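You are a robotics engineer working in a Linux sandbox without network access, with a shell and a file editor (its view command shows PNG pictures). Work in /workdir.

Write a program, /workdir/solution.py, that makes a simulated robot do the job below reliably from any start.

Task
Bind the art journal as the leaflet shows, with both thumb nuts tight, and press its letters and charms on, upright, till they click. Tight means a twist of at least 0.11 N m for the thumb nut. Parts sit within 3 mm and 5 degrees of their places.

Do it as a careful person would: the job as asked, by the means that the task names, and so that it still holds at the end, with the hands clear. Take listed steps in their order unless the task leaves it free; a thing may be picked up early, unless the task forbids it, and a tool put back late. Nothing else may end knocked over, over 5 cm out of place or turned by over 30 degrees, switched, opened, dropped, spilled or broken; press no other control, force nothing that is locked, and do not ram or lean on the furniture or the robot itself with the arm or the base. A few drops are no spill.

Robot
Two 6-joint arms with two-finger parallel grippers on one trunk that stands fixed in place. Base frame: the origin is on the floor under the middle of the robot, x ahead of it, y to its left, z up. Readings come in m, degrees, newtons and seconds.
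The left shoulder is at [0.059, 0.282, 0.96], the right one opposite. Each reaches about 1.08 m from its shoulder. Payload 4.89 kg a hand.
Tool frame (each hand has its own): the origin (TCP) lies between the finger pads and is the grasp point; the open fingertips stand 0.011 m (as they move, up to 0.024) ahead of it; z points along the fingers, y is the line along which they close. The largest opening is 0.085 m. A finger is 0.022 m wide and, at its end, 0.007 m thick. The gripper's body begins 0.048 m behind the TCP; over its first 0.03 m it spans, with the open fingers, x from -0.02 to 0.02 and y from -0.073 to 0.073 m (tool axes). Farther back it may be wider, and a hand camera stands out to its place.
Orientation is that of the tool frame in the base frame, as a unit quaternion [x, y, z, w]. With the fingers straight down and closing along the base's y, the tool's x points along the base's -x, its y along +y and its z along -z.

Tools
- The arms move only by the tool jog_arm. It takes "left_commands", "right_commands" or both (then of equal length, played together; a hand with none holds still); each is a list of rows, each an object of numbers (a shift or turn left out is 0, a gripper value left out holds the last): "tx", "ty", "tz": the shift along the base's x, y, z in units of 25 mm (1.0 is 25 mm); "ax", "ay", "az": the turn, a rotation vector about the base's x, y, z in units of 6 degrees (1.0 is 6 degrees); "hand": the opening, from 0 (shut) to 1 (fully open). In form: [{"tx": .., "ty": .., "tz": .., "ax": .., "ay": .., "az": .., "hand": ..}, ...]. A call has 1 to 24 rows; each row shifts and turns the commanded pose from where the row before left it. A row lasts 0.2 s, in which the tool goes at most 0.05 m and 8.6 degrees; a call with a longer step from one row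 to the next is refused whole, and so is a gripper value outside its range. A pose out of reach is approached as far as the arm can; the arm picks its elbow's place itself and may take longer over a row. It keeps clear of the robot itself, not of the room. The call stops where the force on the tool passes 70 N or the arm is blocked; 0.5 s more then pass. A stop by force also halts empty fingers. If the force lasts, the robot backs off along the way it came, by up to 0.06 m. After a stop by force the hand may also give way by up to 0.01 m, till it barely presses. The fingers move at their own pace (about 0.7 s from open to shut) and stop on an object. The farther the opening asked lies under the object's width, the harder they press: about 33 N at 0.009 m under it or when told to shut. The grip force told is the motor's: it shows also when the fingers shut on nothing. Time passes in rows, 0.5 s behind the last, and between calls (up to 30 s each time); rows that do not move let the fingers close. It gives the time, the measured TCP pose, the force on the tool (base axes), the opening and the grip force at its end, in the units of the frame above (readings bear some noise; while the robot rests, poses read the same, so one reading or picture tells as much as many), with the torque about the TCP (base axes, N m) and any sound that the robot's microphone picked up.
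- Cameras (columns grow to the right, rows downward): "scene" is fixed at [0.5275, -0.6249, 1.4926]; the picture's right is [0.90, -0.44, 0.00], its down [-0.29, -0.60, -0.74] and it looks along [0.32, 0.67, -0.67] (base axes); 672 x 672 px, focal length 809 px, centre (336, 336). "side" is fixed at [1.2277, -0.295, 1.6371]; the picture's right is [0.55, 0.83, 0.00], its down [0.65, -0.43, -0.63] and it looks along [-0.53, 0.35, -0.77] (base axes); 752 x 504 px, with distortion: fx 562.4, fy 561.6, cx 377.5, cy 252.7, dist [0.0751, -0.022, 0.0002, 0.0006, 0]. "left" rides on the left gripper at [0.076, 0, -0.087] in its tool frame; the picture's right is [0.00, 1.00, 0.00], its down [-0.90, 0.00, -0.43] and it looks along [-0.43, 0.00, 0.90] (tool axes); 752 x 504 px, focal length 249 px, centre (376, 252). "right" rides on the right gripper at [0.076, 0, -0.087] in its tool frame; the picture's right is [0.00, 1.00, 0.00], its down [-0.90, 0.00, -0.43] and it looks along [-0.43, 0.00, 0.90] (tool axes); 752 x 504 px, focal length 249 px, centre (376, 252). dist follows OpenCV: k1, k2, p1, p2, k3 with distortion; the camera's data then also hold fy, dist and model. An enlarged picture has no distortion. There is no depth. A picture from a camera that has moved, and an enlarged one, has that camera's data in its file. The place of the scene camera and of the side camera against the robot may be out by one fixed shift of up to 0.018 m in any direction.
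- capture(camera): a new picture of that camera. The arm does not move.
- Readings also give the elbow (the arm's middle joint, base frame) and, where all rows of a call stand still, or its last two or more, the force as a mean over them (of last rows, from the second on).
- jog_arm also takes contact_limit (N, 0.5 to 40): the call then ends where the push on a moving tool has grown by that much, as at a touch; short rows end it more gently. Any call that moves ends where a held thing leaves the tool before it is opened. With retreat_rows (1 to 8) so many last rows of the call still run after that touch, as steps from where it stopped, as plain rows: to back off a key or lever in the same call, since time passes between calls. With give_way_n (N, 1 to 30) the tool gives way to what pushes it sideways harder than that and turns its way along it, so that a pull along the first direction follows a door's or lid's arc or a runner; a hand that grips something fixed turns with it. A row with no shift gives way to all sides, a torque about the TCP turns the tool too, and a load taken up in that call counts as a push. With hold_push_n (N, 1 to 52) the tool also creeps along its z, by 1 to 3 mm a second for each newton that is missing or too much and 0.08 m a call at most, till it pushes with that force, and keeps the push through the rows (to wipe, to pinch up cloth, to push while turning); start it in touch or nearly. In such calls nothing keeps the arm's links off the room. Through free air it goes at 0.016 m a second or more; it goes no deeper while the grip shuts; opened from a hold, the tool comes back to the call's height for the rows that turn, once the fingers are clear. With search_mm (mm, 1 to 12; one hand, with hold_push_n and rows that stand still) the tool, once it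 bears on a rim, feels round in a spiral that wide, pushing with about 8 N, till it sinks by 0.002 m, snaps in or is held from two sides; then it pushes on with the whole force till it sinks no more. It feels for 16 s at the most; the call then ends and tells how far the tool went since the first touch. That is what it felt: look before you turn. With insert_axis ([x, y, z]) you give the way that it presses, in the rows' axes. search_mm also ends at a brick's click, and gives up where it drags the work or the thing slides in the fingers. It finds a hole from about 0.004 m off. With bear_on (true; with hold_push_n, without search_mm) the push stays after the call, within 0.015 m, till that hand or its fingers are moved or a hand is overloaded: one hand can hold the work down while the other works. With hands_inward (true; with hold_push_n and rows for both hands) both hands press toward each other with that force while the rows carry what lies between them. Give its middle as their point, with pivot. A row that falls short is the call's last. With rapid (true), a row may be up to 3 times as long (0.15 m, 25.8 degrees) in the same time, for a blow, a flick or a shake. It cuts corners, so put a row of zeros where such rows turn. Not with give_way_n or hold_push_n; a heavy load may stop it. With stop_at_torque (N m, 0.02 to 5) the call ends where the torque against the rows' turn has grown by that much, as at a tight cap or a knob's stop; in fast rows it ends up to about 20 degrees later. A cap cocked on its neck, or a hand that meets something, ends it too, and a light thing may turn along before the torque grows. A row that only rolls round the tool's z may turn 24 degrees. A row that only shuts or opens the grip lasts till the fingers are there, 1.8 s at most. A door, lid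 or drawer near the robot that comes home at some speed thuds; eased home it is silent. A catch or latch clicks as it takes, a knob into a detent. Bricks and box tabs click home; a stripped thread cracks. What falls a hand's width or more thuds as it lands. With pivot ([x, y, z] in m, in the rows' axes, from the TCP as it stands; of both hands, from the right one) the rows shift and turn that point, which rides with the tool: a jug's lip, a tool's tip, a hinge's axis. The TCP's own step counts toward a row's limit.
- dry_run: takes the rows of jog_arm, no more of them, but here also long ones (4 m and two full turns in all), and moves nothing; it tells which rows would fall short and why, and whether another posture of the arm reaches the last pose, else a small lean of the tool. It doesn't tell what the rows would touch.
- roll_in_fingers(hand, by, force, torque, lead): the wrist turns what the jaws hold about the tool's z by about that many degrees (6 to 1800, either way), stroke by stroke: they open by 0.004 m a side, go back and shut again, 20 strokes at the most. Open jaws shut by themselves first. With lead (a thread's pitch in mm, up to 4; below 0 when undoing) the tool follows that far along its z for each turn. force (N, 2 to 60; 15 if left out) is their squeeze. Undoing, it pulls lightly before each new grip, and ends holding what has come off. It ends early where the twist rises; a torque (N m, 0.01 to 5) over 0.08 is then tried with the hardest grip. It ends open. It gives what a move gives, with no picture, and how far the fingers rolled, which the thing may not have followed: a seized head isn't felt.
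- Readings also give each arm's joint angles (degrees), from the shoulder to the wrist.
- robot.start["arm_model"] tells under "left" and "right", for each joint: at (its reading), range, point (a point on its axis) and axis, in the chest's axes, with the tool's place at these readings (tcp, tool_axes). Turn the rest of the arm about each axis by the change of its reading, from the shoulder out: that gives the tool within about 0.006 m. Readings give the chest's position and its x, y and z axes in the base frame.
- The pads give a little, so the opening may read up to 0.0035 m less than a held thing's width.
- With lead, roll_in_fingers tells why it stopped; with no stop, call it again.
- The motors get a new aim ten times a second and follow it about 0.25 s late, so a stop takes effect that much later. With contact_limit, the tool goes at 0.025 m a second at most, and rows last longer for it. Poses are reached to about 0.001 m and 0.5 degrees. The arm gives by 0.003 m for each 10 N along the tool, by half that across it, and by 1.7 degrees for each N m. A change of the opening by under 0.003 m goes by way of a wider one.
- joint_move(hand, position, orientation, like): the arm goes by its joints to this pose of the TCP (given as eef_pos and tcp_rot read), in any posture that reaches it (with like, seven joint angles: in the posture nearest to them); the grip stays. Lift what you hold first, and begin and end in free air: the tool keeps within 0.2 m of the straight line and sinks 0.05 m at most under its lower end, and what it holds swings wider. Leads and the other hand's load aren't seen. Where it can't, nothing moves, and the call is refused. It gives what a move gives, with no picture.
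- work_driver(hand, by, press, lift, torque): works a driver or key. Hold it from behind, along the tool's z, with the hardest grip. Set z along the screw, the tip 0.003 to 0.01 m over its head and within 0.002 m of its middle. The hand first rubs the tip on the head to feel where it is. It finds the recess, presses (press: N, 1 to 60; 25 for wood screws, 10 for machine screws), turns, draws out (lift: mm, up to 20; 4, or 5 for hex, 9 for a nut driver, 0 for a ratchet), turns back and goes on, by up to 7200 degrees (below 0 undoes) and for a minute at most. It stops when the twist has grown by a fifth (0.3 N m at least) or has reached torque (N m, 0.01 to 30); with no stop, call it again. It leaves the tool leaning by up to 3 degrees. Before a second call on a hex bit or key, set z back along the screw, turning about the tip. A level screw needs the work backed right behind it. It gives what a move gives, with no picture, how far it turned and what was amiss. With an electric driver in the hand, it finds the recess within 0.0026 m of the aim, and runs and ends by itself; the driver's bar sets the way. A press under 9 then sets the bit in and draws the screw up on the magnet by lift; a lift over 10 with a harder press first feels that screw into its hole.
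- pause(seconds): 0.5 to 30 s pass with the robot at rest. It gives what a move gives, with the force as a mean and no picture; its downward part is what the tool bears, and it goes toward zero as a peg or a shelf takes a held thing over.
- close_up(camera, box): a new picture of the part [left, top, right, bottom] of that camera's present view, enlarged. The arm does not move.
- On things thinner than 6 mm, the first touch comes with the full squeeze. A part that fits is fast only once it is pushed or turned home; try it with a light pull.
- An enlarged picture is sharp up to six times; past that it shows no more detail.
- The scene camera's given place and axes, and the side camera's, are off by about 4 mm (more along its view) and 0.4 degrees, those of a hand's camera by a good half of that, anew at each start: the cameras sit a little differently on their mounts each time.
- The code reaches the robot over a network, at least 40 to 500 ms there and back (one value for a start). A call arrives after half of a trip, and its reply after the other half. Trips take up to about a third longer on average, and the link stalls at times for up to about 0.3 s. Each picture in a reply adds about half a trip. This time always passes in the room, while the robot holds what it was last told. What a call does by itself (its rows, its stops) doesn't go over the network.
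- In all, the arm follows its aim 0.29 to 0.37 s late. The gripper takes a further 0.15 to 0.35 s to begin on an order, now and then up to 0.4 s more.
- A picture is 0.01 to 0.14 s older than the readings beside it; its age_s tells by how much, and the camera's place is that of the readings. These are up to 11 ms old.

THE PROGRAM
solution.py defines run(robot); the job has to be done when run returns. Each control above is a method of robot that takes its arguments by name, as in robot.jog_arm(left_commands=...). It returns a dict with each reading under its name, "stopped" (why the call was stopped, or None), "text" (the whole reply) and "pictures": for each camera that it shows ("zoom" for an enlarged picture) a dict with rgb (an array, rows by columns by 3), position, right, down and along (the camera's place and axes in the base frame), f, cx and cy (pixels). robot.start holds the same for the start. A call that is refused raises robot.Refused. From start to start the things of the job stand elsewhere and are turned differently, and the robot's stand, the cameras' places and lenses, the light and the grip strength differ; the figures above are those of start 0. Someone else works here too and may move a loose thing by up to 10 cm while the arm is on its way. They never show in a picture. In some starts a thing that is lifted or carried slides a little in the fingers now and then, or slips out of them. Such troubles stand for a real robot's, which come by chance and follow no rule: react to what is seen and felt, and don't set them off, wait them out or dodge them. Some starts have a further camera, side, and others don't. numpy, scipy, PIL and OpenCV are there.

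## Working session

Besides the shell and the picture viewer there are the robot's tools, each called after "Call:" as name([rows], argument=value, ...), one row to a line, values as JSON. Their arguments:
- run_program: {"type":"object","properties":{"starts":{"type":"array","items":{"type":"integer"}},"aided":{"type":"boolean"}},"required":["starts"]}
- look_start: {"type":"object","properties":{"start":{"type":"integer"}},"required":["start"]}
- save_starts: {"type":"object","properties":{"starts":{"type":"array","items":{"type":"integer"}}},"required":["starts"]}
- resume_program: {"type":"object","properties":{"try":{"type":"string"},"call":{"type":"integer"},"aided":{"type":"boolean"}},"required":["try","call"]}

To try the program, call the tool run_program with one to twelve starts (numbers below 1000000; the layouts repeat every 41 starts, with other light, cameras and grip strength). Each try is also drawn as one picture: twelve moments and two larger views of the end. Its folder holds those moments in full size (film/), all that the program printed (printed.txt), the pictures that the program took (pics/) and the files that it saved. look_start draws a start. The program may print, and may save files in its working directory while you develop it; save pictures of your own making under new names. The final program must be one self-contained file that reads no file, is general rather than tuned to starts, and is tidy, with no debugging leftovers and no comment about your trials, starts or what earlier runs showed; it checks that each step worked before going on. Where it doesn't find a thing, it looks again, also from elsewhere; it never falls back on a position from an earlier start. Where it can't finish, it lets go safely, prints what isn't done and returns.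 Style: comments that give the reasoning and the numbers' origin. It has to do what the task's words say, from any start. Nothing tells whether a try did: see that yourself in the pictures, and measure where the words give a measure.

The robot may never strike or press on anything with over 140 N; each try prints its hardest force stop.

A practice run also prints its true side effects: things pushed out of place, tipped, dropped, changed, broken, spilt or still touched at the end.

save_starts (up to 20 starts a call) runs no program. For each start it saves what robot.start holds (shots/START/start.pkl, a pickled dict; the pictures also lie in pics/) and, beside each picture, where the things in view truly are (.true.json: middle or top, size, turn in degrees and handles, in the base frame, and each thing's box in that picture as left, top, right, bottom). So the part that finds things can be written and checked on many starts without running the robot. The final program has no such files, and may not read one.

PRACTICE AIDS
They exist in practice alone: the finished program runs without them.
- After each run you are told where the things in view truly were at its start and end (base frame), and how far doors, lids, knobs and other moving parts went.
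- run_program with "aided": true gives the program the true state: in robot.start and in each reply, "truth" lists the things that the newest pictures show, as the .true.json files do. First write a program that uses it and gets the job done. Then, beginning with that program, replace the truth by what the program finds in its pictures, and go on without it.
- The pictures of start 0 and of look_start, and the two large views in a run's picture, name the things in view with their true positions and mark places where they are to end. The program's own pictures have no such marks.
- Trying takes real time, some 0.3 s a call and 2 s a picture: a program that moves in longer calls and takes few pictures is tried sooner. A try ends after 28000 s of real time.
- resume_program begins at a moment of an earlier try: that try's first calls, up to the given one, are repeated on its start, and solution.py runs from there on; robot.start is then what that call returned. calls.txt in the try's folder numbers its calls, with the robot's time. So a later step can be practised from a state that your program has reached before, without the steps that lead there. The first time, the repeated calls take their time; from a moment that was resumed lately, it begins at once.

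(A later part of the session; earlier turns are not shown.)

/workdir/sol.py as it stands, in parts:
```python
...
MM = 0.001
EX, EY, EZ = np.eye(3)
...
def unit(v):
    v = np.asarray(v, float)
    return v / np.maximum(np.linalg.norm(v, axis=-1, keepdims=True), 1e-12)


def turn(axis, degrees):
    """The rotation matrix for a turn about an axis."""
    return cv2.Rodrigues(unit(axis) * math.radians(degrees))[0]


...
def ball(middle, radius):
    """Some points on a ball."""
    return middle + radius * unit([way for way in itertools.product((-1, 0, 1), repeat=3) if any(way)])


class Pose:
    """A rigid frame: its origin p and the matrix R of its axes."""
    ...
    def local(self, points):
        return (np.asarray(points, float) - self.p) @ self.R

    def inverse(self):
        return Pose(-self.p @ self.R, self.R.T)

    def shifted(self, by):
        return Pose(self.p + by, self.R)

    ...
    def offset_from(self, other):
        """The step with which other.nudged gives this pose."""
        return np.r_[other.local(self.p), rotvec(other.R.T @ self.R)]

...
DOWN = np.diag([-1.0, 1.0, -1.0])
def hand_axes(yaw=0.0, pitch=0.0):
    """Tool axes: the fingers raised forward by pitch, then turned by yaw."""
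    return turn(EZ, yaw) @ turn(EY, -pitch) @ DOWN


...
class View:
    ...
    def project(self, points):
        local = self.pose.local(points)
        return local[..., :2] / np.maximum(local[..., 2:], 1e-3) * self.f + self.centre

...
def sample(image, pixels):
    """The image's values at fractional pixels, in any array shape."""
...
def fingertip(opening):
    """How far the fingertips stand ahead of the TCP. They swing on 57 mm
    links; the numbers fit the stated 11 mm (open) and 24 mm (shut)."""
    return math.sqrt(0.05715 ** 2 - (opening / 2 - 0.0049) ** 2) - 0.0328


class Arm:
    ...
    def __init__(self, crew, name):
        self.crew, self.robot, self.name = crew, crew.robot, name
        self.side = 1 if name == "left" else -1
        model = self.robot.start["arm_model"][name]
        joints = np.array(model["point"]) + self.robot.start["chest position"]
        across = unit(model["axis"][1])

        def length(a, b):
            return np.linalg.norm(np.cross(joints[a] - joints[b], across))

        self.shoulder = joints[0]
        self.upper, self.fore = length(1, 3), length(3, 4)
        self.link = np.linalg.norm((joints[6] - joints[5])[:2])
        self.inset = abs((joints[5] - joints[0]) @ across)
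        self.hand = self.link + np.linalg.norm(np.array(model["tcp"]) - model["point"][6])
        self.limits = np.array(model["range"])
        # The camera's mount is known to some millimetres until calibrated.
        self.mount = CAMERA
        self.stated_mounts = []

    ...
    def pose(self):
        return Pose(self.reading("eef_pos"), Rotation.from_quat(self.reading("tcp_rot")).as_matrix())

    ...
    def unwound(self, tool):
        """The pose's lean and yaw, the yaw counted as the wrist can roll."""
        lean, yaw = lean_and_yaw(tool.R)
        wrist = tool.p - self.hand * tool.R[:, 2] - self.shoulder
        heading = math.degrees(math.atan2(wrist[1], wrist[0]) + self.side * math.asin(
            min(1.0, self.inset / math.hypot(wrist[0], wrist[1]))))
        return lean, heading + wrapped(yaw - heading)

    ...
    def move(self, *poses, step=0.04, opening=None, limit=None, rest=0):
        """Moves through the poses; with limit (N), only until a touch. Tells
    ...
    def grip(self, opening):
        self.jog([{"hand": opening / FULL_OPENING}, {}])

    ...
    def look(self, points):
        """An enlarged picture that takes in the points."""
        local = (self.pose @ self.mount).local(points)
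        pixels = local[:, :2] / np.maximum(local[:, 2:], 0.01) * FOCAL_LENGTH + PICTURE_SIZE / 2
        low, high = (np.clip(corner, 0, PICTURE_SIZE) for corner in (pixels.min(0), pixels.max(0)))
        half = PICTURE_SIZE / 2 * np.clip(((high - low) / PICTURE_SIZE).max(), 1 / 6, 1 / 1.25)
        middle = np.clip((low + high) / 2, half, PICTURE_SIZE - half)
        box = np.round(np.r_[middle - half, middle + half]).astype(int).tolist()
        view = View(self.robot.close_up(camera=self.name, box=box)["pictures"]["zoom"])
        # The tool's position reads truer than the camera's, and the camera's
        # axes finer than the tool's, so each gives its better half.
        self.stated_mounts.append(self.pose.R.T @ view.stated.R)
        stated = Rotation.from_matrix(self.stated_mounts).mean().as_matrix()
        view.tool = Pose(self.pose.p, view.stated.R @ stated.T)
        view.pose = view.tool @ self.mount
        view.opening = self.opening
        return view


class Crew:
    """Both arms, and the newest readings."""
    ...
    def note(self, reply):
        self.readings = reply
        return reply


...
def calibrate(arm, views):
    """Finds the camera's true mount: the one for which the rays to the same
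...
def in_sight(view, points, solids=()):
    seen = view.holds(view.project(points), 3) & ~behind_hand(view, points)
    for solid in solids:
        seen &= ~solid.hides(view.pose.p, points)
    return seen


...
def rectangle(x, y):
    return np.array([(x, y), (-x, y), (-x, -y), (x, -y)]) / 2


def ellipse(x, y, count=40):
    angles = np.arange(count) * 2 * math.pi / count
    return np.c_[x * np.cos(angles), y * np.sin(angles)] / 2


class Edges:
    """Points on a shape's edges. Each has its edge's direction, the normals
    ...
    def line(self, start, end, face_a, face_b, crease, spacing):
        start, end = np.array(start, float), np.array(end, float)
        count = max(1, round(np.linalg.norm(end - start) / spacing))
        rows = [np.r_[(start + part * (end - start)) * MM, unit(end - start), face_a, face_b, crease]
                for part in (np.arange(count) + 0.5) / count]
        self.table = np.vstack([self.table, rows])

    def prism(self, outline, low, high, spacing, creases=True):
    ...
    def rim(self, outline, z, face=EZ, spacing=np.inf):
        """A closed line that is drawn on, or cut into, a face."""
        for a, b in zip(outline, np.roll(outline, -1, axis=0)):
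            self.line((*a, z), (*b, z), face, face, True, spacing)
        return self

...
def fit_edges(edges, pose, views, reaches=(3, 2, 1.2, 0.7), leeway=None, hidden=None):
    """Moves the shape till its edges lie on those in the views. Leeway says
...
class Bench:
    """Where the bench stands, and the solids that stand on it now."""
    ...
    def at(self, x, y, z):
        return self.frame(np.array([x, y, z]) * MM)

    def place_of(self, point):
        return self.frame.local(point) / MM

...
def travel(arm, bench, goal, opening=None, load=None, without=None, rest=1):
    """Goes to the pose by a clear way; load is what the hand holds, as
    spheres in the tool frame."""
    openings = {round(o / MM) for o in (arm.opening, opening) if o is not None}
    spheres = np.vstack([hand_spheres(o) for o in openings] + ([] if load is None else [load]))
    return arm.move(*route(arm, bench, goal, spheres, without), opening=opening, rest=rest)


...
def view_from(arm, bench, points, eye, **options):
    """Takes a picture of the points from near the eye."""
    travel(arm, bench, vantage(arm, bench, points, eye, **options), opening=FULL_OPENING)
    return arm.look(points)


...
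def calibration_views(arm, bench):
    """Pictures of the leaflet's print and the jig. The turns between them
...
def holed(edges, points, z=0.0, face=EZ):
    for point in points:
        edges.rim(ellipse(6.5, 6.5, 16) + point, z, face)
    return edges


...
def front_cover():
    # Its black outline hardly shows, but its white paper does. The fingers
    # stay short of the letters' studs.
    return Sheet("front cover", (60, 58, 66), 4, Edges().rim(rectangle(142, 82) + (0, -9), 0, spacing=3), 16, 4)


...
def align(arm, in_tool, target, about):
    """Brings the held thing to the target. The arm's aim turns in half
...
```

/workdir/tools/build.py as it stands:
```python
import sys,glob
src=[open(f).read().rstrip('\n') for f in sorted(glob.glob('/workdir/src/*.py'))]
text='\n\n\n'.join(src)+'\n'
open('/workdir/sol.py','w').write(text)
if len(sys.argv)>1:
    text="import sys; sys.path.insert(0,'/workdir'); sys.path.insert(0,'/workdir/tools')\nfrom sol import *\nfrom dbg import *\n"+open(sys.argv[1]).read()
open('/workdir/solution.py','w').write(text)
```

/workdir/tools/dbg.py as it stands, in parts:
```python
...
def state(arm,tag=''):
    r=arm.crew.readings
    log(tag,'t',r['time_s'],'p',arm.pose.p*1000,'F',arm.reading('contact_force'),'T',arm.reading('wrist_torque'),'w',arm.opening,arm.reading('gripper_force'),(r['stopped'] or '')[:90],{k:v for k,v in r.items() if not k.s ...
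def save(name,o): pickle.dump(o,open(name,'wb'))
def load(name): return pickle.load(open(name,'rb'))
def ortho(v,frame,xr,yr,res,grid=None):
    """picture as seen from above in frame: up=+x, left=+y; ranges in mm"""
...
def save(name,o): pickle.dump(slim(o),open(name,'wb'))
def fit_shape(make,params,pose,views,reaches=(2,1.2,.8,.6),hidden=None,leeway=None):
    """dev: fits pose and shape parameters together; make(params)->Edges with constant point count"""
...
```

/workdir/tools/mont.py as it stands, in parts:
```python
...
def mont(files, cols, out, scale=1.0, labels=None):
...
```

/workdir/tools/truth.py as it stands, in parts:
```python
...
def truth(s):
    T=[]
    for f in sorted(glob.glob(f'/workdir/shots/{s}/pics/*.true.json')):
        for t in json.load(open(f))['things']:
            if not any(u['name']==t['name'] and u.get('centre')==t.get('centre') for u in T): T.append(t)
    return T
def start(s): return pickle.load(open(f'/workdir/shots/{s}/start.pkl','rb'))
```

View /workdir/view/a.png

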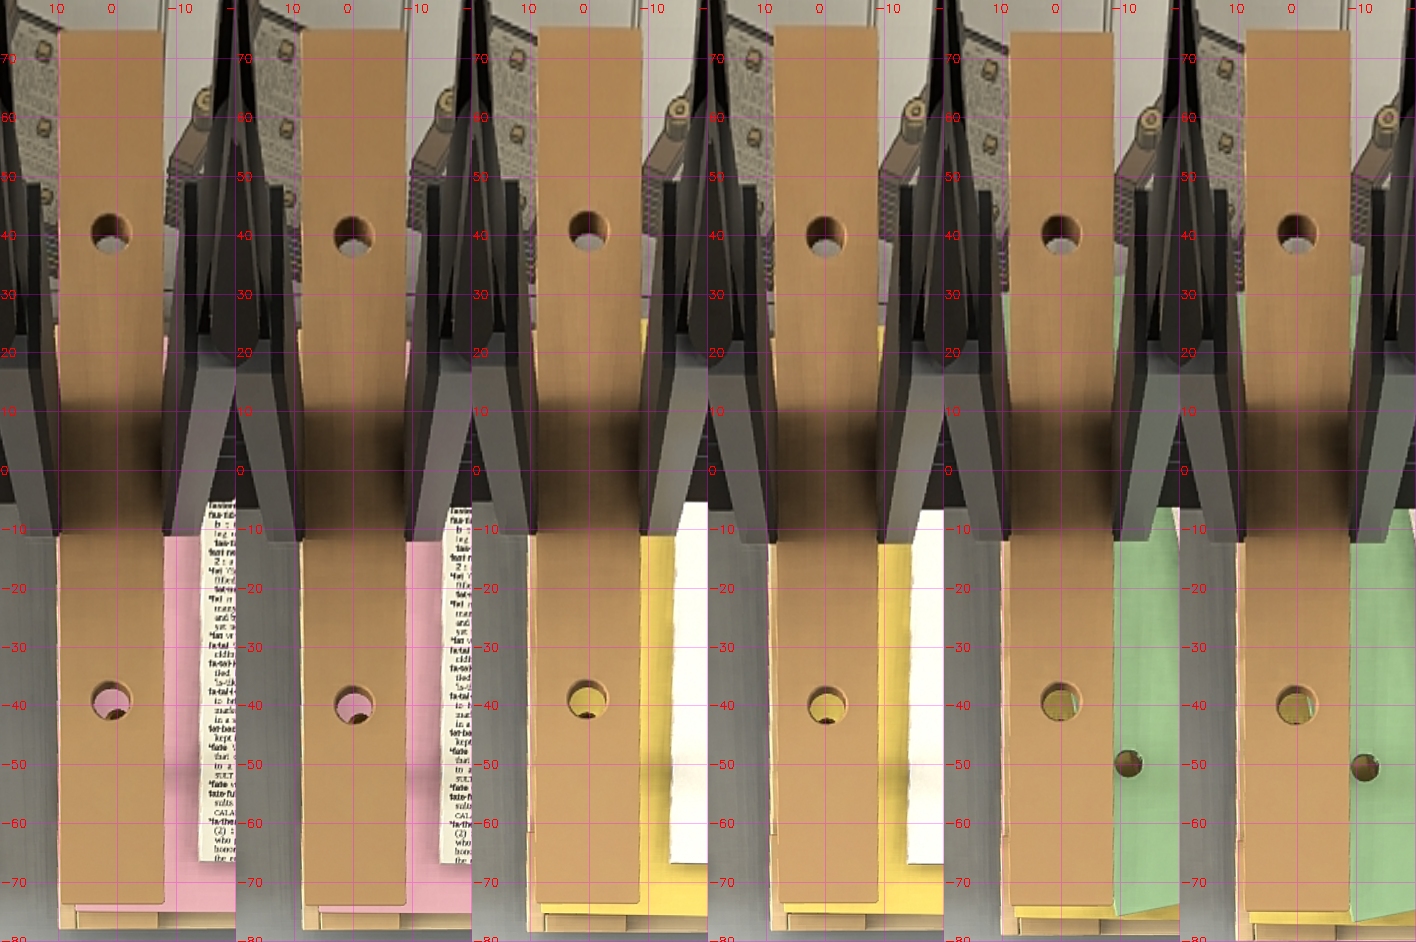

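```bash
cd /workdir
tail -2 runs/016_start4/calls.txt
cat > exp/nut.py <<'E'
import sol,time,dbg,truth
def run(robot):
    st=truth.start(4)
    for k in ('arm_model','chest position'): robot.start.setdefault(k,st[k])
    c=Crew(robot); L,R=c.left,c.right; V=[]
    bench=Bench(Pose([.708,.06,.789])); bench.stack_top=75; bench.filled_slots=set()
    cal=calibration_views(L,bench); log(calibrate(L,cal))
    cov=front_cover()
    vs=[view_from(L,bench,ball(bench.at(0,0,68),.09),bench.at(*e)) for e in ((-20,60,290),(-120,-60,260))]
    f=fit_edges(cov.edges,Pose(bench.at(0,0,67)),vs,(4,3,2,1,.7),(5,5,5,2,2,3)); C=f.pose; log('cover',bench.place_of(C.p),C.yaw,C.tilt,f.support)
    def txt(r): log('   TEXT',r['text'][:330].replace('\n',' '), {k:v for k,v in r.items() if not k.startswith(('left','right','chest','time','text','stopped','pictures'))})
    # nut
    NE=holed(Edges().prism(ellipse(19,19,32),-6,6,2,creases=False),[(0,0)],6)
    P=Pose([.771,.222,.795]); vs=[view_from(L,bench,ball(P.p,.04),P.p+o) for o in ([-.03,.06,.17],[-.09,-.05,.16])]; V.append(vs)
    f=fit_edges(NE,P,vs,(2,1,.7,.5),(3,3,1,1,1,.01)); P=f.pose; log('nut',P.p*1000,f.support)
    g=Pose([*P.p[:2],.789+.002+fingertip(.019)],DOWN)
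    travel(L,bench,g.shifted(EZ*.04),opening=.03,rest=2); L.move(g,limit=4,step=.01); L.grip(0); state(L,'nut gripped')
    it=L.pose.inverse()@P
    L.move(L.pose.shifted(EZ*.11)); lev=lambda h: Pose(bench.at(-40,44,h))
    L.move(lev(115)@it.inverse(),lev(96)@it.inverse(),rest=2)
    ex=L.pose@it; v=L.look(ball(ex.p,.03)); V.append((v,ex))
    f=fit_edges(NE,ex,[v],(3,2,1,.7),(3,2,1,1,3,.01)); log('in hand',f.pose.offset_from(ex)*([1000]*3+[57.3]*3),f.support)
    it=L.pose.inverse()@f.pose; it=Pose(it.p,DOWN)
    align(L,it,lev(93),np.zeros(3))
    L.move(L.pose.shifted(-EZ*.016),step=.003,limit=4); state(L,'touch'); log('bottom',bench.place_of((L.pose@it).p)-[0,0,6])
    for k in range(2):
        r=c.note(robot.jog_arm(left_commands=[{'az':-3}]*7,hold_push_n=3,stop_at_torque=.15)) if k==0 else None
        if r: state(L,'turned'); txt(r); log(L.unwound(L.pose))
    for k in range(4):
        r=c.note(robot.roll_in_fingers(hand='left',by=720,force=20,torque=.15,lead=1.0)); state(L,'roll'); txt(r); log(L.unwound(L.pose))
        V.append(L.look(ball(bench.at(-40,44,80),.03)))
    L.move(L.pose.shifted(EZ*.06))
    V.append([view_from(L,bench,ball(bench.at(-40,44,80),.04),bench.at(*e)) for e in ((-150,44,200),)])
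    # tile
    TE=Edges().prism(rectangle(22,20),-5,5,1.5)
    P=Pose([.635,-.037,.794],turn(EZ,10)); vs=[view_from(L,bench,ball(P.p,.04),P.p+o) for o in ([-.01,.0,.19],[-.09,-.06,.16])]; V.append(vs)
    f=fit_edges(TE,P,vs,(2,1,.7,.5),(3,3,1,1,1,5)); P=f.pose; log('tile',P.p*1000,P.yaw,f.support)
    g=Pose([*P.p[:2],.789+.002+fingertip(.022)],hand_axes(P.yaw-90))
    travel(L,bench,g.shifted(EZ*.04),opening=.032,rest=2); L.move(g,limit=4,step=.01); L.grip(0); state(L,'tile gripped')
    it=L.pose.inverse()@P
    L.move(L.pose.shifted(EZ*.1)); lev=lambda h: C@Pose(np.array([-50,-34,h+5])*MM)
    L.move(lev(35)@it.inverse(),lev(10)@it.inverse(),rest=2)
    ex=L.pose@it; v=L.look(ball(ex.p,.04)); V.append((v,ex))
    f=fit_edges(TE,ex,[v],(3,2,1,.7),(2,3,1,3,1,1)); log('in hand',f.pose.offset_from(ex)*([1000]*3+[57.3]*3),f.support)
    it=L.pose.inverse()@f.pose
    align(L,it,lev(7),np.zeros(3))
    L.move(L.pose.shifted(-EZ*.012),step=.003,limit=3); state(L,'touch'); log('bottom',C.local((L.pose@it).p)*1000-[0,0,5]); txt(c.readings)
    for F in (5,10,16,25):
        r=c.note(robot.jog_arm(left_commands=[{}]*5,hold_push_n=F)); state(L,'push %d'%F); txt(r); log('bottom',C.local((L.pose@it).p)*1000-[0,0,5])
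    L.grip(.032); L.move(L.pose.shifted(EZ*.06))
    V.append([view_from(L,bench,ball(bench.at(-40,0,75),.06),bench.at(*e)) for e in ((-170,-30,200),)])
    save('V.pkl',V)
E
python3 tools/build.py exp/nut.py
```

```text
181 324.7 s jog_arm
182 325.9 s jog_arm
```

Call:
resume_program(try="016_start4", call=182)

```text
start 4: the program ran to its end; ended at 610 s after 60 calls; force stops 0; side effects: aj page blue on the floor; picture: runs/017_start4/film.png
truly, at the start (base frame, m): pink journal page middle [0.708, -0.187, 0.843], turned 90.0 degrees; spacer strip middle [0.624, 0.385, 0.799], turned 0.0 degrees; yellow journal page middle [0.708, -0.277, 0.843], turned 90.0 degrees; spacer strip middle [0.666, 0.385, 0.799], turned 0.0 degrees; green journal page middle [0.708, -0.097, 0.843], turned 90.0 degrees; spacer strip middle [0.708, 0.385, 0.799], turned 0.0 degrees; blue journal page middle [0.708, -0.322, 0.843], turned 90.0 degrees; spacer strip middle [0.75, 0.385, 0.799], turned 0.0 degrees; purple journal page middle [0.708, -0.232, 0.843], turned 90.0 degrees; spacer strip middle [0.792, 0.385, 0.799], turned 0.0 degrees; front cover middle [0.708, -0.143, 0.843], turned 90.0 degrees; spine bar middle [0.708, 0.166, 0.8], turned -90.0 degrees; thumb nut middle [0.595, 0.006, 0.791], turned 129.0 degrees; thumb nut middle [0.771, 0.222, 0.795], turned -26.0 degrees; letter tile middle [0.635, -0.037, 0.794], turned -80.0 degrees; letter tile middle [0.735, -0.015, 0.794], turned 139.0 degrees
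truly, at the end (base frame, m): pink journal page middle [0.707, 0.06, 0.826], turned -91.0 degrees; spacer strip middle [0.704, 0.134, 0.791], turned 86.0 degrees; yellow journal page middle [0.708, 0.06, 0.833], turned -90.0 degrees; spacer strip middle [0.709, 0.103, 0.833], turned 90.0 degrees; green journal page middle [0.708, 0.06, 0.839], turned -90.0 degrees; spacer strip middle [0.708, 0.104, 0.84], turned 90.0 degrees; blue journal page middle [0.281, 0.0, 0.024], turned -1.0 degrees; spacer strip middle [0.709, 0.103, 0.844], turned 90.0 degrees; purple journal page middle [0.709, 0.059, 0.848], turned -90.0 degrees; spacer strip middle [0.709, 0.103, 0.85], turned 91.0 degrees; front cover middle [0.709, 0.06, 0.855], turned -90.0 degrees; spine bar middle [0.709, 0.104, 0.86], turned -89.0 degrees; thumb nut middle [0.595, 0.006, 0.79], turned 129.0 degrees; thumb nut middle [0.668, 0.103, 0.869], turned -149.0 degrees; letter tile middle [0.659, 0.026, 0.86], turned -91.0 degrees; letter tile middle [0.735, -0.015, 0.794], turned 139.0 degrees
```

```bash
cd /workdir; cat runs/017_start4/log.txt | sed -E 's/([0-9]\.[0-9]{4})[0-9]+/\1/g; s/array//g; s/\{\}//g' | tr -s ' ' | cut -c1-420
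```

```text
True
cover [ 1.54 -0.53 63.42] -0.7869 3.5993 0.6266
nut [771.8 222.24 794.89] 0.2424
nut gripped t 359.7 p [772.1 222. 815.5] F [0.4, 0.2, 0.0] T [0.02, -0.01, 0.01] w 0.0168 39.6 
in hand [ 0.19 -0.54 -0.16 -0.04 -1.31 -0. ] 0.3327
touch t 366.4 p [668.4 103.8 896.5] F [-0.5, 0.1, 1.4] T [-0.12, -0.04, -0.02] w 0.0168 40.1 stopped in row 4 (left hand): the force on the tool changed by as much as was asked; the c 
bottom [-39.67 43.68 80.73]
turned t 368.6 p [668.1 103.5 896.1] F [-1.0, 0.7, 2.1] T [-0.02, -0.02, 0.07] w 0.0168 39.9 
 TEXT time_s: 368.6 left_eef_pos: [0.6681, 0.1035, 0.8961] left_tcp_rot: [0.892, 0.452, 0.0, 0.002] left_contact_force: [-1.0, 0.7, 2.1] left_wrist_torque: [-0.02, -0.02, 0.07] left_gripper_width: 0.0168 left_gripper_force: 39.9 left_joint angles: [16.2, 31.9, 0.0, 85.9, 117.9, 89.9, -110.1] left_elbow: [0.2753, 0.3514, 1.3213] right_ 
(([-0., -0., 0.]), -126.2549)
roll t 418.8 p [667.9 104.1 895.3] F [0.2, -0.5, 0.5] T [0.01, 0.01, 0.03] w 0.0262 0.1 {'fingers rolled': 720.0, 'strokes': 5}
 TEXT time_s: 418.8 left_eef_pos: [0.6679, 0.1041, 0.8953] left_tcp_rot: [0.893, 0.451, -0.005, 0.002] left_contact_force: [0.2, -0.5, 0.5] left_mean force: [-0.07, -0.16, 0.2] left_wrist_torque: [0.01, 0.01, 0.03] left_gripper_width: 0.0262 left_gripper_force: 0.1 left_joint angles: [16.0, 32.0, 0.0, 85.7, 117.5, 89.4, -110.4] left_e {'fingers rolled': 720.0, 'strokes': 5}
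(([-0.01, 0.01, 0. ]), -126.4088)
roll t 469.6 p [667. 102.9 894.1] F [1.2, 0.3, 0.4] T [-0.01, -0.02, -0.04] w 0.0262 0.0 {'fingers rolled': 720.0, 'strokes': 5}
 TEXT time_s: 469.6 left_eef_pos: [0.667, 0.1029, 0.8941] left_tcp_rot: [0.894, 0.447, -0.006, -0.006] left_contact_force: [1.2, 0.3, 0.4] left_mean force: [-0.28, 0.13, 0.0] left_wrist_torque: [-0.01, -0.02, -0.04] left_gripper_width: 0.0262 left_gripper_force: 0.0 left_joint angles: [16.3, 32.5, 0.0, 85.0, 116.5, 90.0, -110.7] left_ {'fingers rolled': 720.0, 'strokes': 5}
(([0.01, 0.02, 0. ]), -126.8698)
roll t 520.5 p [667.7 102.9 892.7] F [0.6, 0.0, -1.1] T [0.02, -0.03, -0.03] w 0.0262 0.0 {'fingers rolled': 720.0, 'strokes': 5}
 TEXT time_s: 520.5 left_eef_pos: [0.6677, 0.1029, 0.8927] left_tcp_rot: [0.892, 0.452, -0.006, -0.01] left_contact_force: [0.6, 0.0, -1.1] left_mean force: [-0.15, 0.06, -0.04] left_wrist_torque: [0.02, -0.03, -0.03] left_gripper_width: 0.0262 left_gripper_force: 0.0 left_joint angles: [16.4, 32.8, 0.0, 84.6, 116.1, 90.4, -109.7] lef {'fingers rolled': 720.0, 'strokes': 5}
(([0.01, 0.02, 0. ]), -126.2549)
roll t 571.4 p [668.8 103.4 890.9] F [0.3, -0.4, 0.1] T [0.01, 0.0, -0.02] w 0.0262 0.0 {'fingers rolled': 720.0, 'strokes': 5}
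 TEXT time_s: 571.4 left_eef_pos: [0.6688, 0.1034, 0.8909] left_tcp_rot: [0.893, 0.449, -0.007, -0.01] left_contact_force: [0.3, -0.4, 0.1] left_mean force: [0.15, 0.06, 0.17] left_wrist_torque: [0.01, 0.0, -0.02] left_gripper_width: 0.0262 left_gripper_force: 0.0 left_joint angles: [16.3, 33.0, 0.0, 84.5, 116.1, 90.3, -110.3] left_el {'fingers rolled': 720.0, 'strokes': 5}
(([0.01, 0.02, 0. ]), -126.6135)
tile [636.42 -37.25 792.22] 12.4273 0.4608
tile gripped t 589.3 p [637.2 -37.4 815.1] F [1.0, 0.3, 0.3] T [0.01, -0.02, 0.0] w 0.022 39.5 
in hand [ 0.69 0.7 -0.57 3.34 0.05 0.04] 0.7218
touch t 595.5 p [658.8 23.9 880.7] F [-0.2, -0.5, 0.7] T [-0.01, -0.04, 0.0] w 0.022 40.0 stopped in row 5 (left hand): the force on the tool changed by as much as was asked; the c {'heard': 'snap'}
bottom [-50.53 -34.63 1.35]
 TEXT time_s: 595.5 left_eef_pos: [0.6588, 0.0239, 0.8807] left_tcp_rot: [0.712, 0.702, 0.0, -0.009] left_contact_force: [-0.2, -0.5, 0.7] left_wrist_torque: [-0.01, -0.04, 0.0] left_gripper_width: 0.022 left_gripper_force: 40.0 left_joint angles: [22.9, 37.4, 0.0, 78.8, 115.3, 90.4, -67.9] left_elbow: [0.2944, 0.3114, 1.2953] right_e {'heard': 'snap'}
push 5 t 597.3 p [658.9 23.7 880.2] F [-1.3, -0.9, 5.5] T [0.09, 0.01, 0.02] w 0.022 39.6 
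 TEXT time_s: 597.3 left_eef_pos: [0.6589, 0.0237, 0.8802] left_tcp_rot: [0.711, 0.703, 0.001, -0.009] left_contact_force: [-1.3, -0.9, 5.5] left_mean force: [-0.8, -0.22, 4.33] left_wrist_torque: [0.09, 0.01, 0.02] left_gripper_width: 0.022 left_gripper_force: 39.6 left_joint angles: [22.9, 37.5, 0.0, 78.8, 115.3, 90.5, -67.8] left_e 
bottom [-50.39 -34.82 0.87]
push 10 t 599.0 p [658.9 23.7 879.7] F [-2.4, 0.4, 10.6] T [0.12, 0.02, 0.04] w 0.022 39.7 
 TEXT time_s: 599.0 left_eef_pos: [0.6589, 0.0237, 0.8797] left_tcp_rot: [0.711, 0.703, 0.001, -0.01] left_contact_force: [-2.4, 0.4, 10.6] left_mean force: [-1.37, 0.28, 9.25] left_wrist_torque: [0.12, 0.02, 0.04] left_gripper_width: 0.022 left_gripper_force: 39.7 left_joint angles: [22.9, 37.5, 0.0, 78.7, 115.3, 90.6, -67.8] left_el 
bottom [-50.42 -34.82 0.37]
push 16 t 600.8 p [659. 23.6 879.5] F [-3.2, 1.2, 15.1] T [0.14, 0.01, 0.02] w 0.022 39.8 
 TEXT time_s: 600.8 left_eef_pos: [0.659, 0.0236, 0.8795] left_tcp_rot: [0.711, 0.703, 0.001, -0.01] left_contact_force: [-3.2, 1.2, 15.1] left_mean force: [-2.79, 0.36, 14.45] left_wrist_torque: [0.14, 0.01, 0.02] left_gripper_width: 0.022 left_gripper_force: 39.8 left_joint angles: [22.9, 37.6, 0.0, 78.7, 115.3, 90.6, -67.8] left_el 
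bottom [-50.31 -34.93 0.17]
push 25 t 602.6 p [659. 23.5 879.1] F [-4.4, 0.8, 25.9] T [0.07, 0.13, 0.02] w 0.022 39.4 
 TEXT time_s: 602.6 left_eef_pos: [0.659, 0.0235, 0.8791] left_tcp_rot: [0.712, 0.702, 0.0, -0.007] left_contact_force: [-4.4, 0.8, 25.9] left_mean force: [-4.86, 0.07, 23.05] left_wrist_torque: [0.07, 0.13, 0.02] left_gripper_width: 0.022 left_gripper_force: 39.4 left_joint angles: [22.9, 37.6, 0.0, 78.9, 115.7, 90.4, -67.9] left_elb 
bottom [-50.24 -35.19 -0.22]
```

```bash
cd /workdir
cat > /tmp/t2.py <<'E'
import sys; sys.path[:0]=['/workdir','/workdir/tools']
from sol import *; from dbg import *; from mont import mont
G=load('geo.pkl'); vs=G['bits']+G['jig']+G['top']; B=Bench(Pose([.708,.06,.789]))
V=load('runs/014_start4/V.pkl'); W=load('runs/017_start4/V.pkl')
def box(E,x,y,z0,z1,n=14):
    c=rectangle(x,y); sides=[EY,-EX,-EY,EX]
    for k in range(4):
        a,b=c[k],c[(k+1)%4]
        E.line((*a,z1),(*b,z1),EZ,sides[k],True,math.dist(a,b)/n); E.line((*a,z0),(*b,z0),-EZ,sides[k],True,math.dist(a,b)/n)
        E.line((*a,z0),(*a,z1),sides[k-1],sides[k],True,abs(z1-z0)/5)
    return E
mb=lambda q: box(Edges(),q[0],q[1],0,q[2])
me=lambda q: Edges().prism(ellipse(q[0],q[1],48),0,q[2],99)
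ims=[]; out={}
for n,mk,q,p,yaw,views in (('bear',me,[50,40,10],(79,215),0,vs),('books',mb,[21,26,10],(29,161),0,vs),('D',mb,[22,20,10],(-39,182),-172,vs),('heart',me,[22,22,10],(-94,177),0,vs),('A',mb,[22,20,10],(27,-75),229,vs),('nut',me,[17,17,12],(63,162),0,W[0]+G['bits']),('D2',mb,[22,20,10],(-73,-97),10,W[-3])):
    P,q,s=fit_shape(mk,q,Pose(B.at(*p,0),turn(EZ,yaw)),views,(3,2,1.2,.8,.6),leeway=[9,9,.05,.01,.01,20 if n not in('heart','nut') else .01])
    print(n,B.place_of(P.p),round(P.yaw,1),q,round(s,2)); top=P.shifted(EZ*q[2]*MM); out[n]=(P,q)
    best=sorted([v for v in views if in_sight(v,top.p[None]).all()],key=lambda v:-v.f/np.linalg.norm(v.pose.p-top.p)*unit(v.pose.p-top.p)[2])[0]
    r=28 if n=='bear' else 14
    ims.append(ortho(best,top,(-r,r),(-r,r),r/180,5 if n=='bear' else 2))
mont(ims,4,'view/a.png')
E
python3 /tmp/t2.py
```

```text
bear [ 76.08 214.71  -0.1 ] 0.6 [42.56 38.31  9.89] 0.43
books [ 27.39 159.93  -0.19] 0.1 [17.1  25.44  9.7 ] 0.7
D [-40.75 180.95  -0.  ] -170.0 [21.68 19.75  9.58] 0.91
heart [-95.68 175.89   0.17] -0.0 [21.72 21.8   9.17] 0.91
A [ 27.05 -74.66   0.05] -131.1 [21.71 19.63  9.35] 0.51
nut [ 62.89 162.16  -0.21] -0.0 [15.93 16.42 12.19] 0.51
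D2 [-70.82 -97.21  -0.09] 10.0 [21.63 19.36  6.66] 0.82
```

View /workdir/view/a.png

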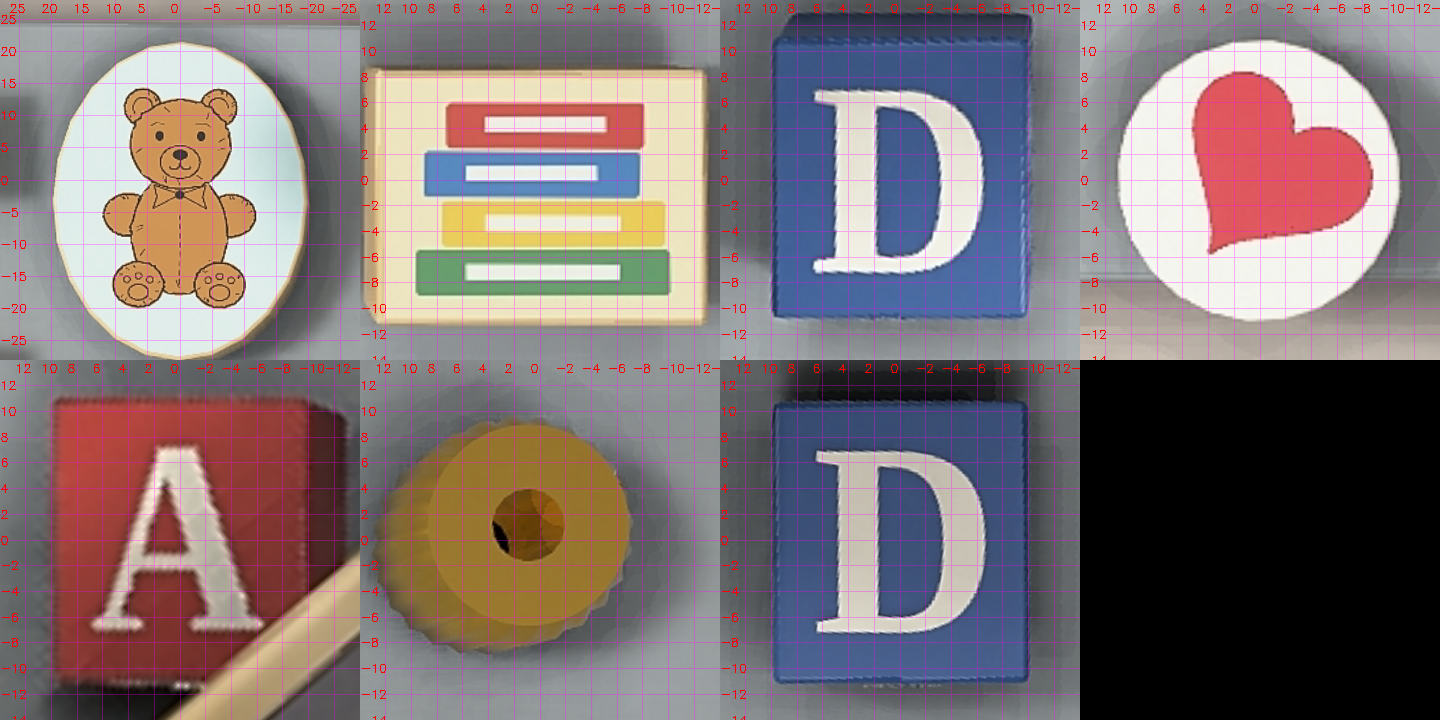

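```bash
cd /workdir; cat > /tmp/t2.py <<'E'
import sys; sys.path[:0]=['/workdir','/workdir/tools']
from sol import *; from dbg import *; from mont import mont; from truth import truth
G=load('geo.pkl'); vs=G['bits']+G['jig']+G['top']; B=Bench(Pose([.708,.06,.789]))
def top_edges(o,z=10): return Edges().rim(o,z,spacing=1.2)
ims=[]
def trace(name,v,top,r,fn,eps):
    res=.05; im=ortho(v,top,(-r,r),(-r,r),res); m=fn(cv2.GaussianBlur(im,(0,0),2).astype(float)[...,::-1]).astype(np.uint8)
    m=cv2.morphologyEx(m,cv2.MORPH_OPEN,np.ones((5,5)))
    cs,h=cv2.findContours(m,cv2.RETR_CCOMP if name in 'DA' else cv2.RETR_EXTERNAL,cv2.CHAIN_APPROX_NONE)
    for c in cs:
        if cv2.contourArea(c)*res*res<4 or c.min()<8: continue
        a=cv2.approxPolyDP(c,eps/res,True); cv2.polylines(im,[a],True,(0,255,0),2)
        print(name,[(round(r-(p[1]+.5)*res,1),round(r-(p[0]+.5)*res,1)) for p in a[:,0].tolist()])
    ims.append(cv2.resize(im,(400,400),interpolation=cv2.INTER_AREA))
def best(views,top): return sorted([v for v in views if in_sight(v,top.p[None]).all()],key=lambda v:-v.f/np.linalg.norm(v.pose.p-top.p)*unit(v.pose.p-top.p)[2])[0]
for n,o,p,yaw in (('bear',ellipse(50,39,48),(73,215),0),('books',rectangle(20,26),(26,160),0),('D',rectangle(22,20),(-40.7,181),-170),('heart',ellipse(22,22),(-95.7,175.9),-32)):
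    f=fit_edges(top_edges(o),Pose(B.at(*p,0),turn(EZ,yaw)),vs,(1.2,.8,.6,.5),(3,3,1,.01,.01,5 if n!='heart' else .01)); top=f.pose.shifted(EZ*.01); print(n,B.place_of(f.pose.p),f.pose.yaw,f.support)
    v=best(vs,top)
    if n=='bear':
        trace(n,v,top,27,lambda c:(c[...,2]<.5*c[...,0])|(c.mean(2)<60),.45); print(fit_shape(lambda q:Edges().prism(ellipse(q[0],q[1],48),0,q[2],99),[50,39,10],f.pose,vs,(1,.7,.5),leeway=[9,9,.05,.01,.01,5])[1:])
    if n=='D': trace(n,v,top,10,lambda c:c[...,0]>160,.13)
    if n=='heart':
        trace(n,v,top,10,lambda c:(c[...,1]<160)&(c[...,0]>180),.13)
    if n=='books': ims.append(ortho(v,top,(-14,14),(-14,14),.07,1))
for s in (6,7,8):
    V=load(f'runs/014_start{s}/V.pkl')
    for t,views in V['close']:
        if t['name']=='letter tile':
            P=Pose(t['centre'],turn(EZ,t['yaw']+90)); c=sample(views[0].rgb,views[0].project(P([.009,.008,.005]))); print(s,t['tilt'],c)
V=load('runs/014_start7/V.pkl'); views=V['survey']+V['cal']+[v for _,w in V['close'] for v in w]
f=fit_edges(top_edges(rectangle(22,20)),Pose([.680,.120,.789]),views,(1.5,1,.7,.5),(3,3,.2,.01,.01,3)); top=f.pose.shifted(EZ*.01); print(f.pose.p,f.pose.yaw,f.support)
trace('A',best(views,top),top,10,lambda c:c[...,1]>125,.13)
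mont(ims,3,'view/a.png')
E
python3 /tmp/t2.py
```

```text
bear [ 73.12 214.89  -0.48] -0.5780497792671767 0.9191449284553528
bear [(17.0, -6.5), (16.2, -4.1), (14.7, -4.2), (15.3, -3.4), (14.5, -3.5), (15.5, 0.7), (13.4, 4.8), (15.1, 2.3), (14.5, 4.2), (15.6, 4.6), (15.5, 3.8), (16.6, 5.6), (15.2, 8.1), (12.6, 7.9), (12.4, 7.0), (11.6, 7.1), (12.1, 6.4), (9.1, 7.3), (6.6, 6.9), (4.1, 5.6), (2.9, 3.6), (2.6, 4.2), (1.8, 3.0), (1.0, 3.4), (2.2, 3.9), (-1.0, 6.1), (0.3, 5.9), (-1.2, 6.8), (0.2, 6.8), (0.2, 8.8), (-0.9, 10.6), (-2.3, 11.2), (-5.1, 9.6), (-5.3, 8.0), (-4.5, 7.8), (-5.7, 7.1), (-4.1, 7.0), (-6.5, 7.0), (-9.6, 5.6), (-9.8, 6.5), (-10.2, 5.9), (-10.8, 8.0), (-12.4, 9.3), (-14.6, 9.3), (-15.9, 8.1), (-16.3, 4.9), (-15.8, 5.2), (-15.4, 4.6), (-16.1, 4.7), (-15.8, 3.9), (-13.8, 2.6), (-12.3, 2.7), (-14.3, 2.4), (-13.8, 1.7), (-14.7, 0.6), (-14.7, -1.2), (-14.0, -2.2), (-12.9, -2.4), (-14.3, -2.6), (-14.1, -3.4), (-15.9, -5.0), (-14.2, -4.8), (-16.1, -5.4), (-16.7, -6.8), (-15.5, -9.0), (-14.1, -10.0), (-11.7, -9.7), (-10.2, -7.5), (-10.2, -5.5), (-9.9, -7.0), (-9.4, -5.6), (-8.8, -6.7), (-3.9, -7.8), (-5.2, -8.2), (-5.3, -9.8), (-3.2, -11.4), (-1.5, -11.4), (0.3, -10.2), (0.4, -7.3), (-0.5, -6.9), (0.4, -6.0), (-0.9, -6.3), (2.4, -4.0), (7.8, -7.5), (11.3, -7.2), (12.3, -6.3), (11.8, -7.2), (12.6, -7.0), (13.3, -8.1), (14.9, -8.3)]
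(array([49.32, 39.52,  9.72]), 0.858235239982605)
books [ 26.05 160.21  -0.37] 0.23083601550630078 0.9025241732597351
D [-40.68 181.04  -0.45] -169.71282167160678 0.8564273715019226
D [(6.9, 6.5), (6.3, 6.5), (6.1, 5.3), (5.6, 4.9), (-5.3, 5.0), (-6.0, 5.3), (-6.2, 6.6), (-6.9, 6.7), (-7.0, 6.6), (-7.1, -0.9), (-6.9, -2.3), (-6.2, -3.7), (-5.7, -4.4), (-4.6, -5.3), (-2.2, -6.2), (-0.7, -6.3), (3.0, -6.1), (5.0, -4.9), (6.2, -3.4), (6.9, -1.0)]
D [(5.8, 1.7), (5.7, 0.0), (5.1, -1.5), (4.4, -2.1), (3.5, -2.6), (2.1, -3.0), (-0.7, -3.2), (-2.9, -3.0), (-4.6, -2.4), (-5.3, -1.8), (-5.8, -0.9), (-6.0, 1.1), (-5.9, 1.6), (-5.5, 2.0), (5.5, 2.0)]
heart [-95.65 175.97  -0.55] -32.00000000000115 0.9986292123794556
heart [(6.4, -5.4), (6.6, -4.8), (6.6, -3.9), (6.5, -3.9), (6.6, -3.4), (6.4, -3.4), (6.6, -3.0), (6.4, -2.6), (6.2, -2.6), (6.1, -2.1), (5.8, -1.5), (5.5, -1.5), (4.5, -0.2), (5.0, -0.1), (5.1, 0.2), (5.5, 0.3), (6.3, 1.0), (7.0, 2.6), (7.1, 3.7), (6.8, 4.7), (6.6, 4.8), (6.1, 6.0), (4.7, 7.1), (3.6, 7.3), (2.6, 7.3), (0.5, 6.5), (-0.7, 5.5), (-4.4, 1.8), (-5.5, 0.9), (-6.6, 0.4), (-6.4, -0.1), (-6.1, -0.2), (-4.7, -1.4), (-1.7, -5.2), (-1.4, -5.3), (-1.0, -6.0), (-0.2, -6.8), (0.7, -7.4), (1.1, -7.4), (1.3, -7.7), (2.4, -8.0), (3.4, -7.9), (3.6, -7.6), (4.1, -7.8), (4.8, -7.2), (5.3, -7.1), (5.8, -6.6), (6.1, -5.7)]
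6 0 [ 69 104 164]
7 0 [ 66  97 163]
8 0 [ 69  99 161]
[0.68 0.12 0.79] 0.24508327000722788 0.7258397936820984
A [(7.5, 1.4), (7.0, 1.8), (-5.1, 5.8), (-5.8, 6.8), (-6.7, 6.7), (-6.7, 3.4), (-6.5, 3.0), (-5.8, 3.1), (-5.4, 4.2), (-5.1, 4.4), (-2.3, 3.4), (-2.1, 3.1), (-2.1, -0.9), (-2.3, -1.1), (-5.3, -1.9), (-5.7, -0.9), (-6.5, -0.8), (-6.8, -1.0), (-6.7, -6.1), (-6.5, -6.3), (-6.0, -6.3), (-4.9, -5.2), (7.4, -1.3), (7.6, -0.1)]
A [(4.5, 1.2), (4.4, 1.0), (-0.3, -0.5), (-0.6, -0.4), (-0.6, 2.5), (-0.4, 2.8)]
```

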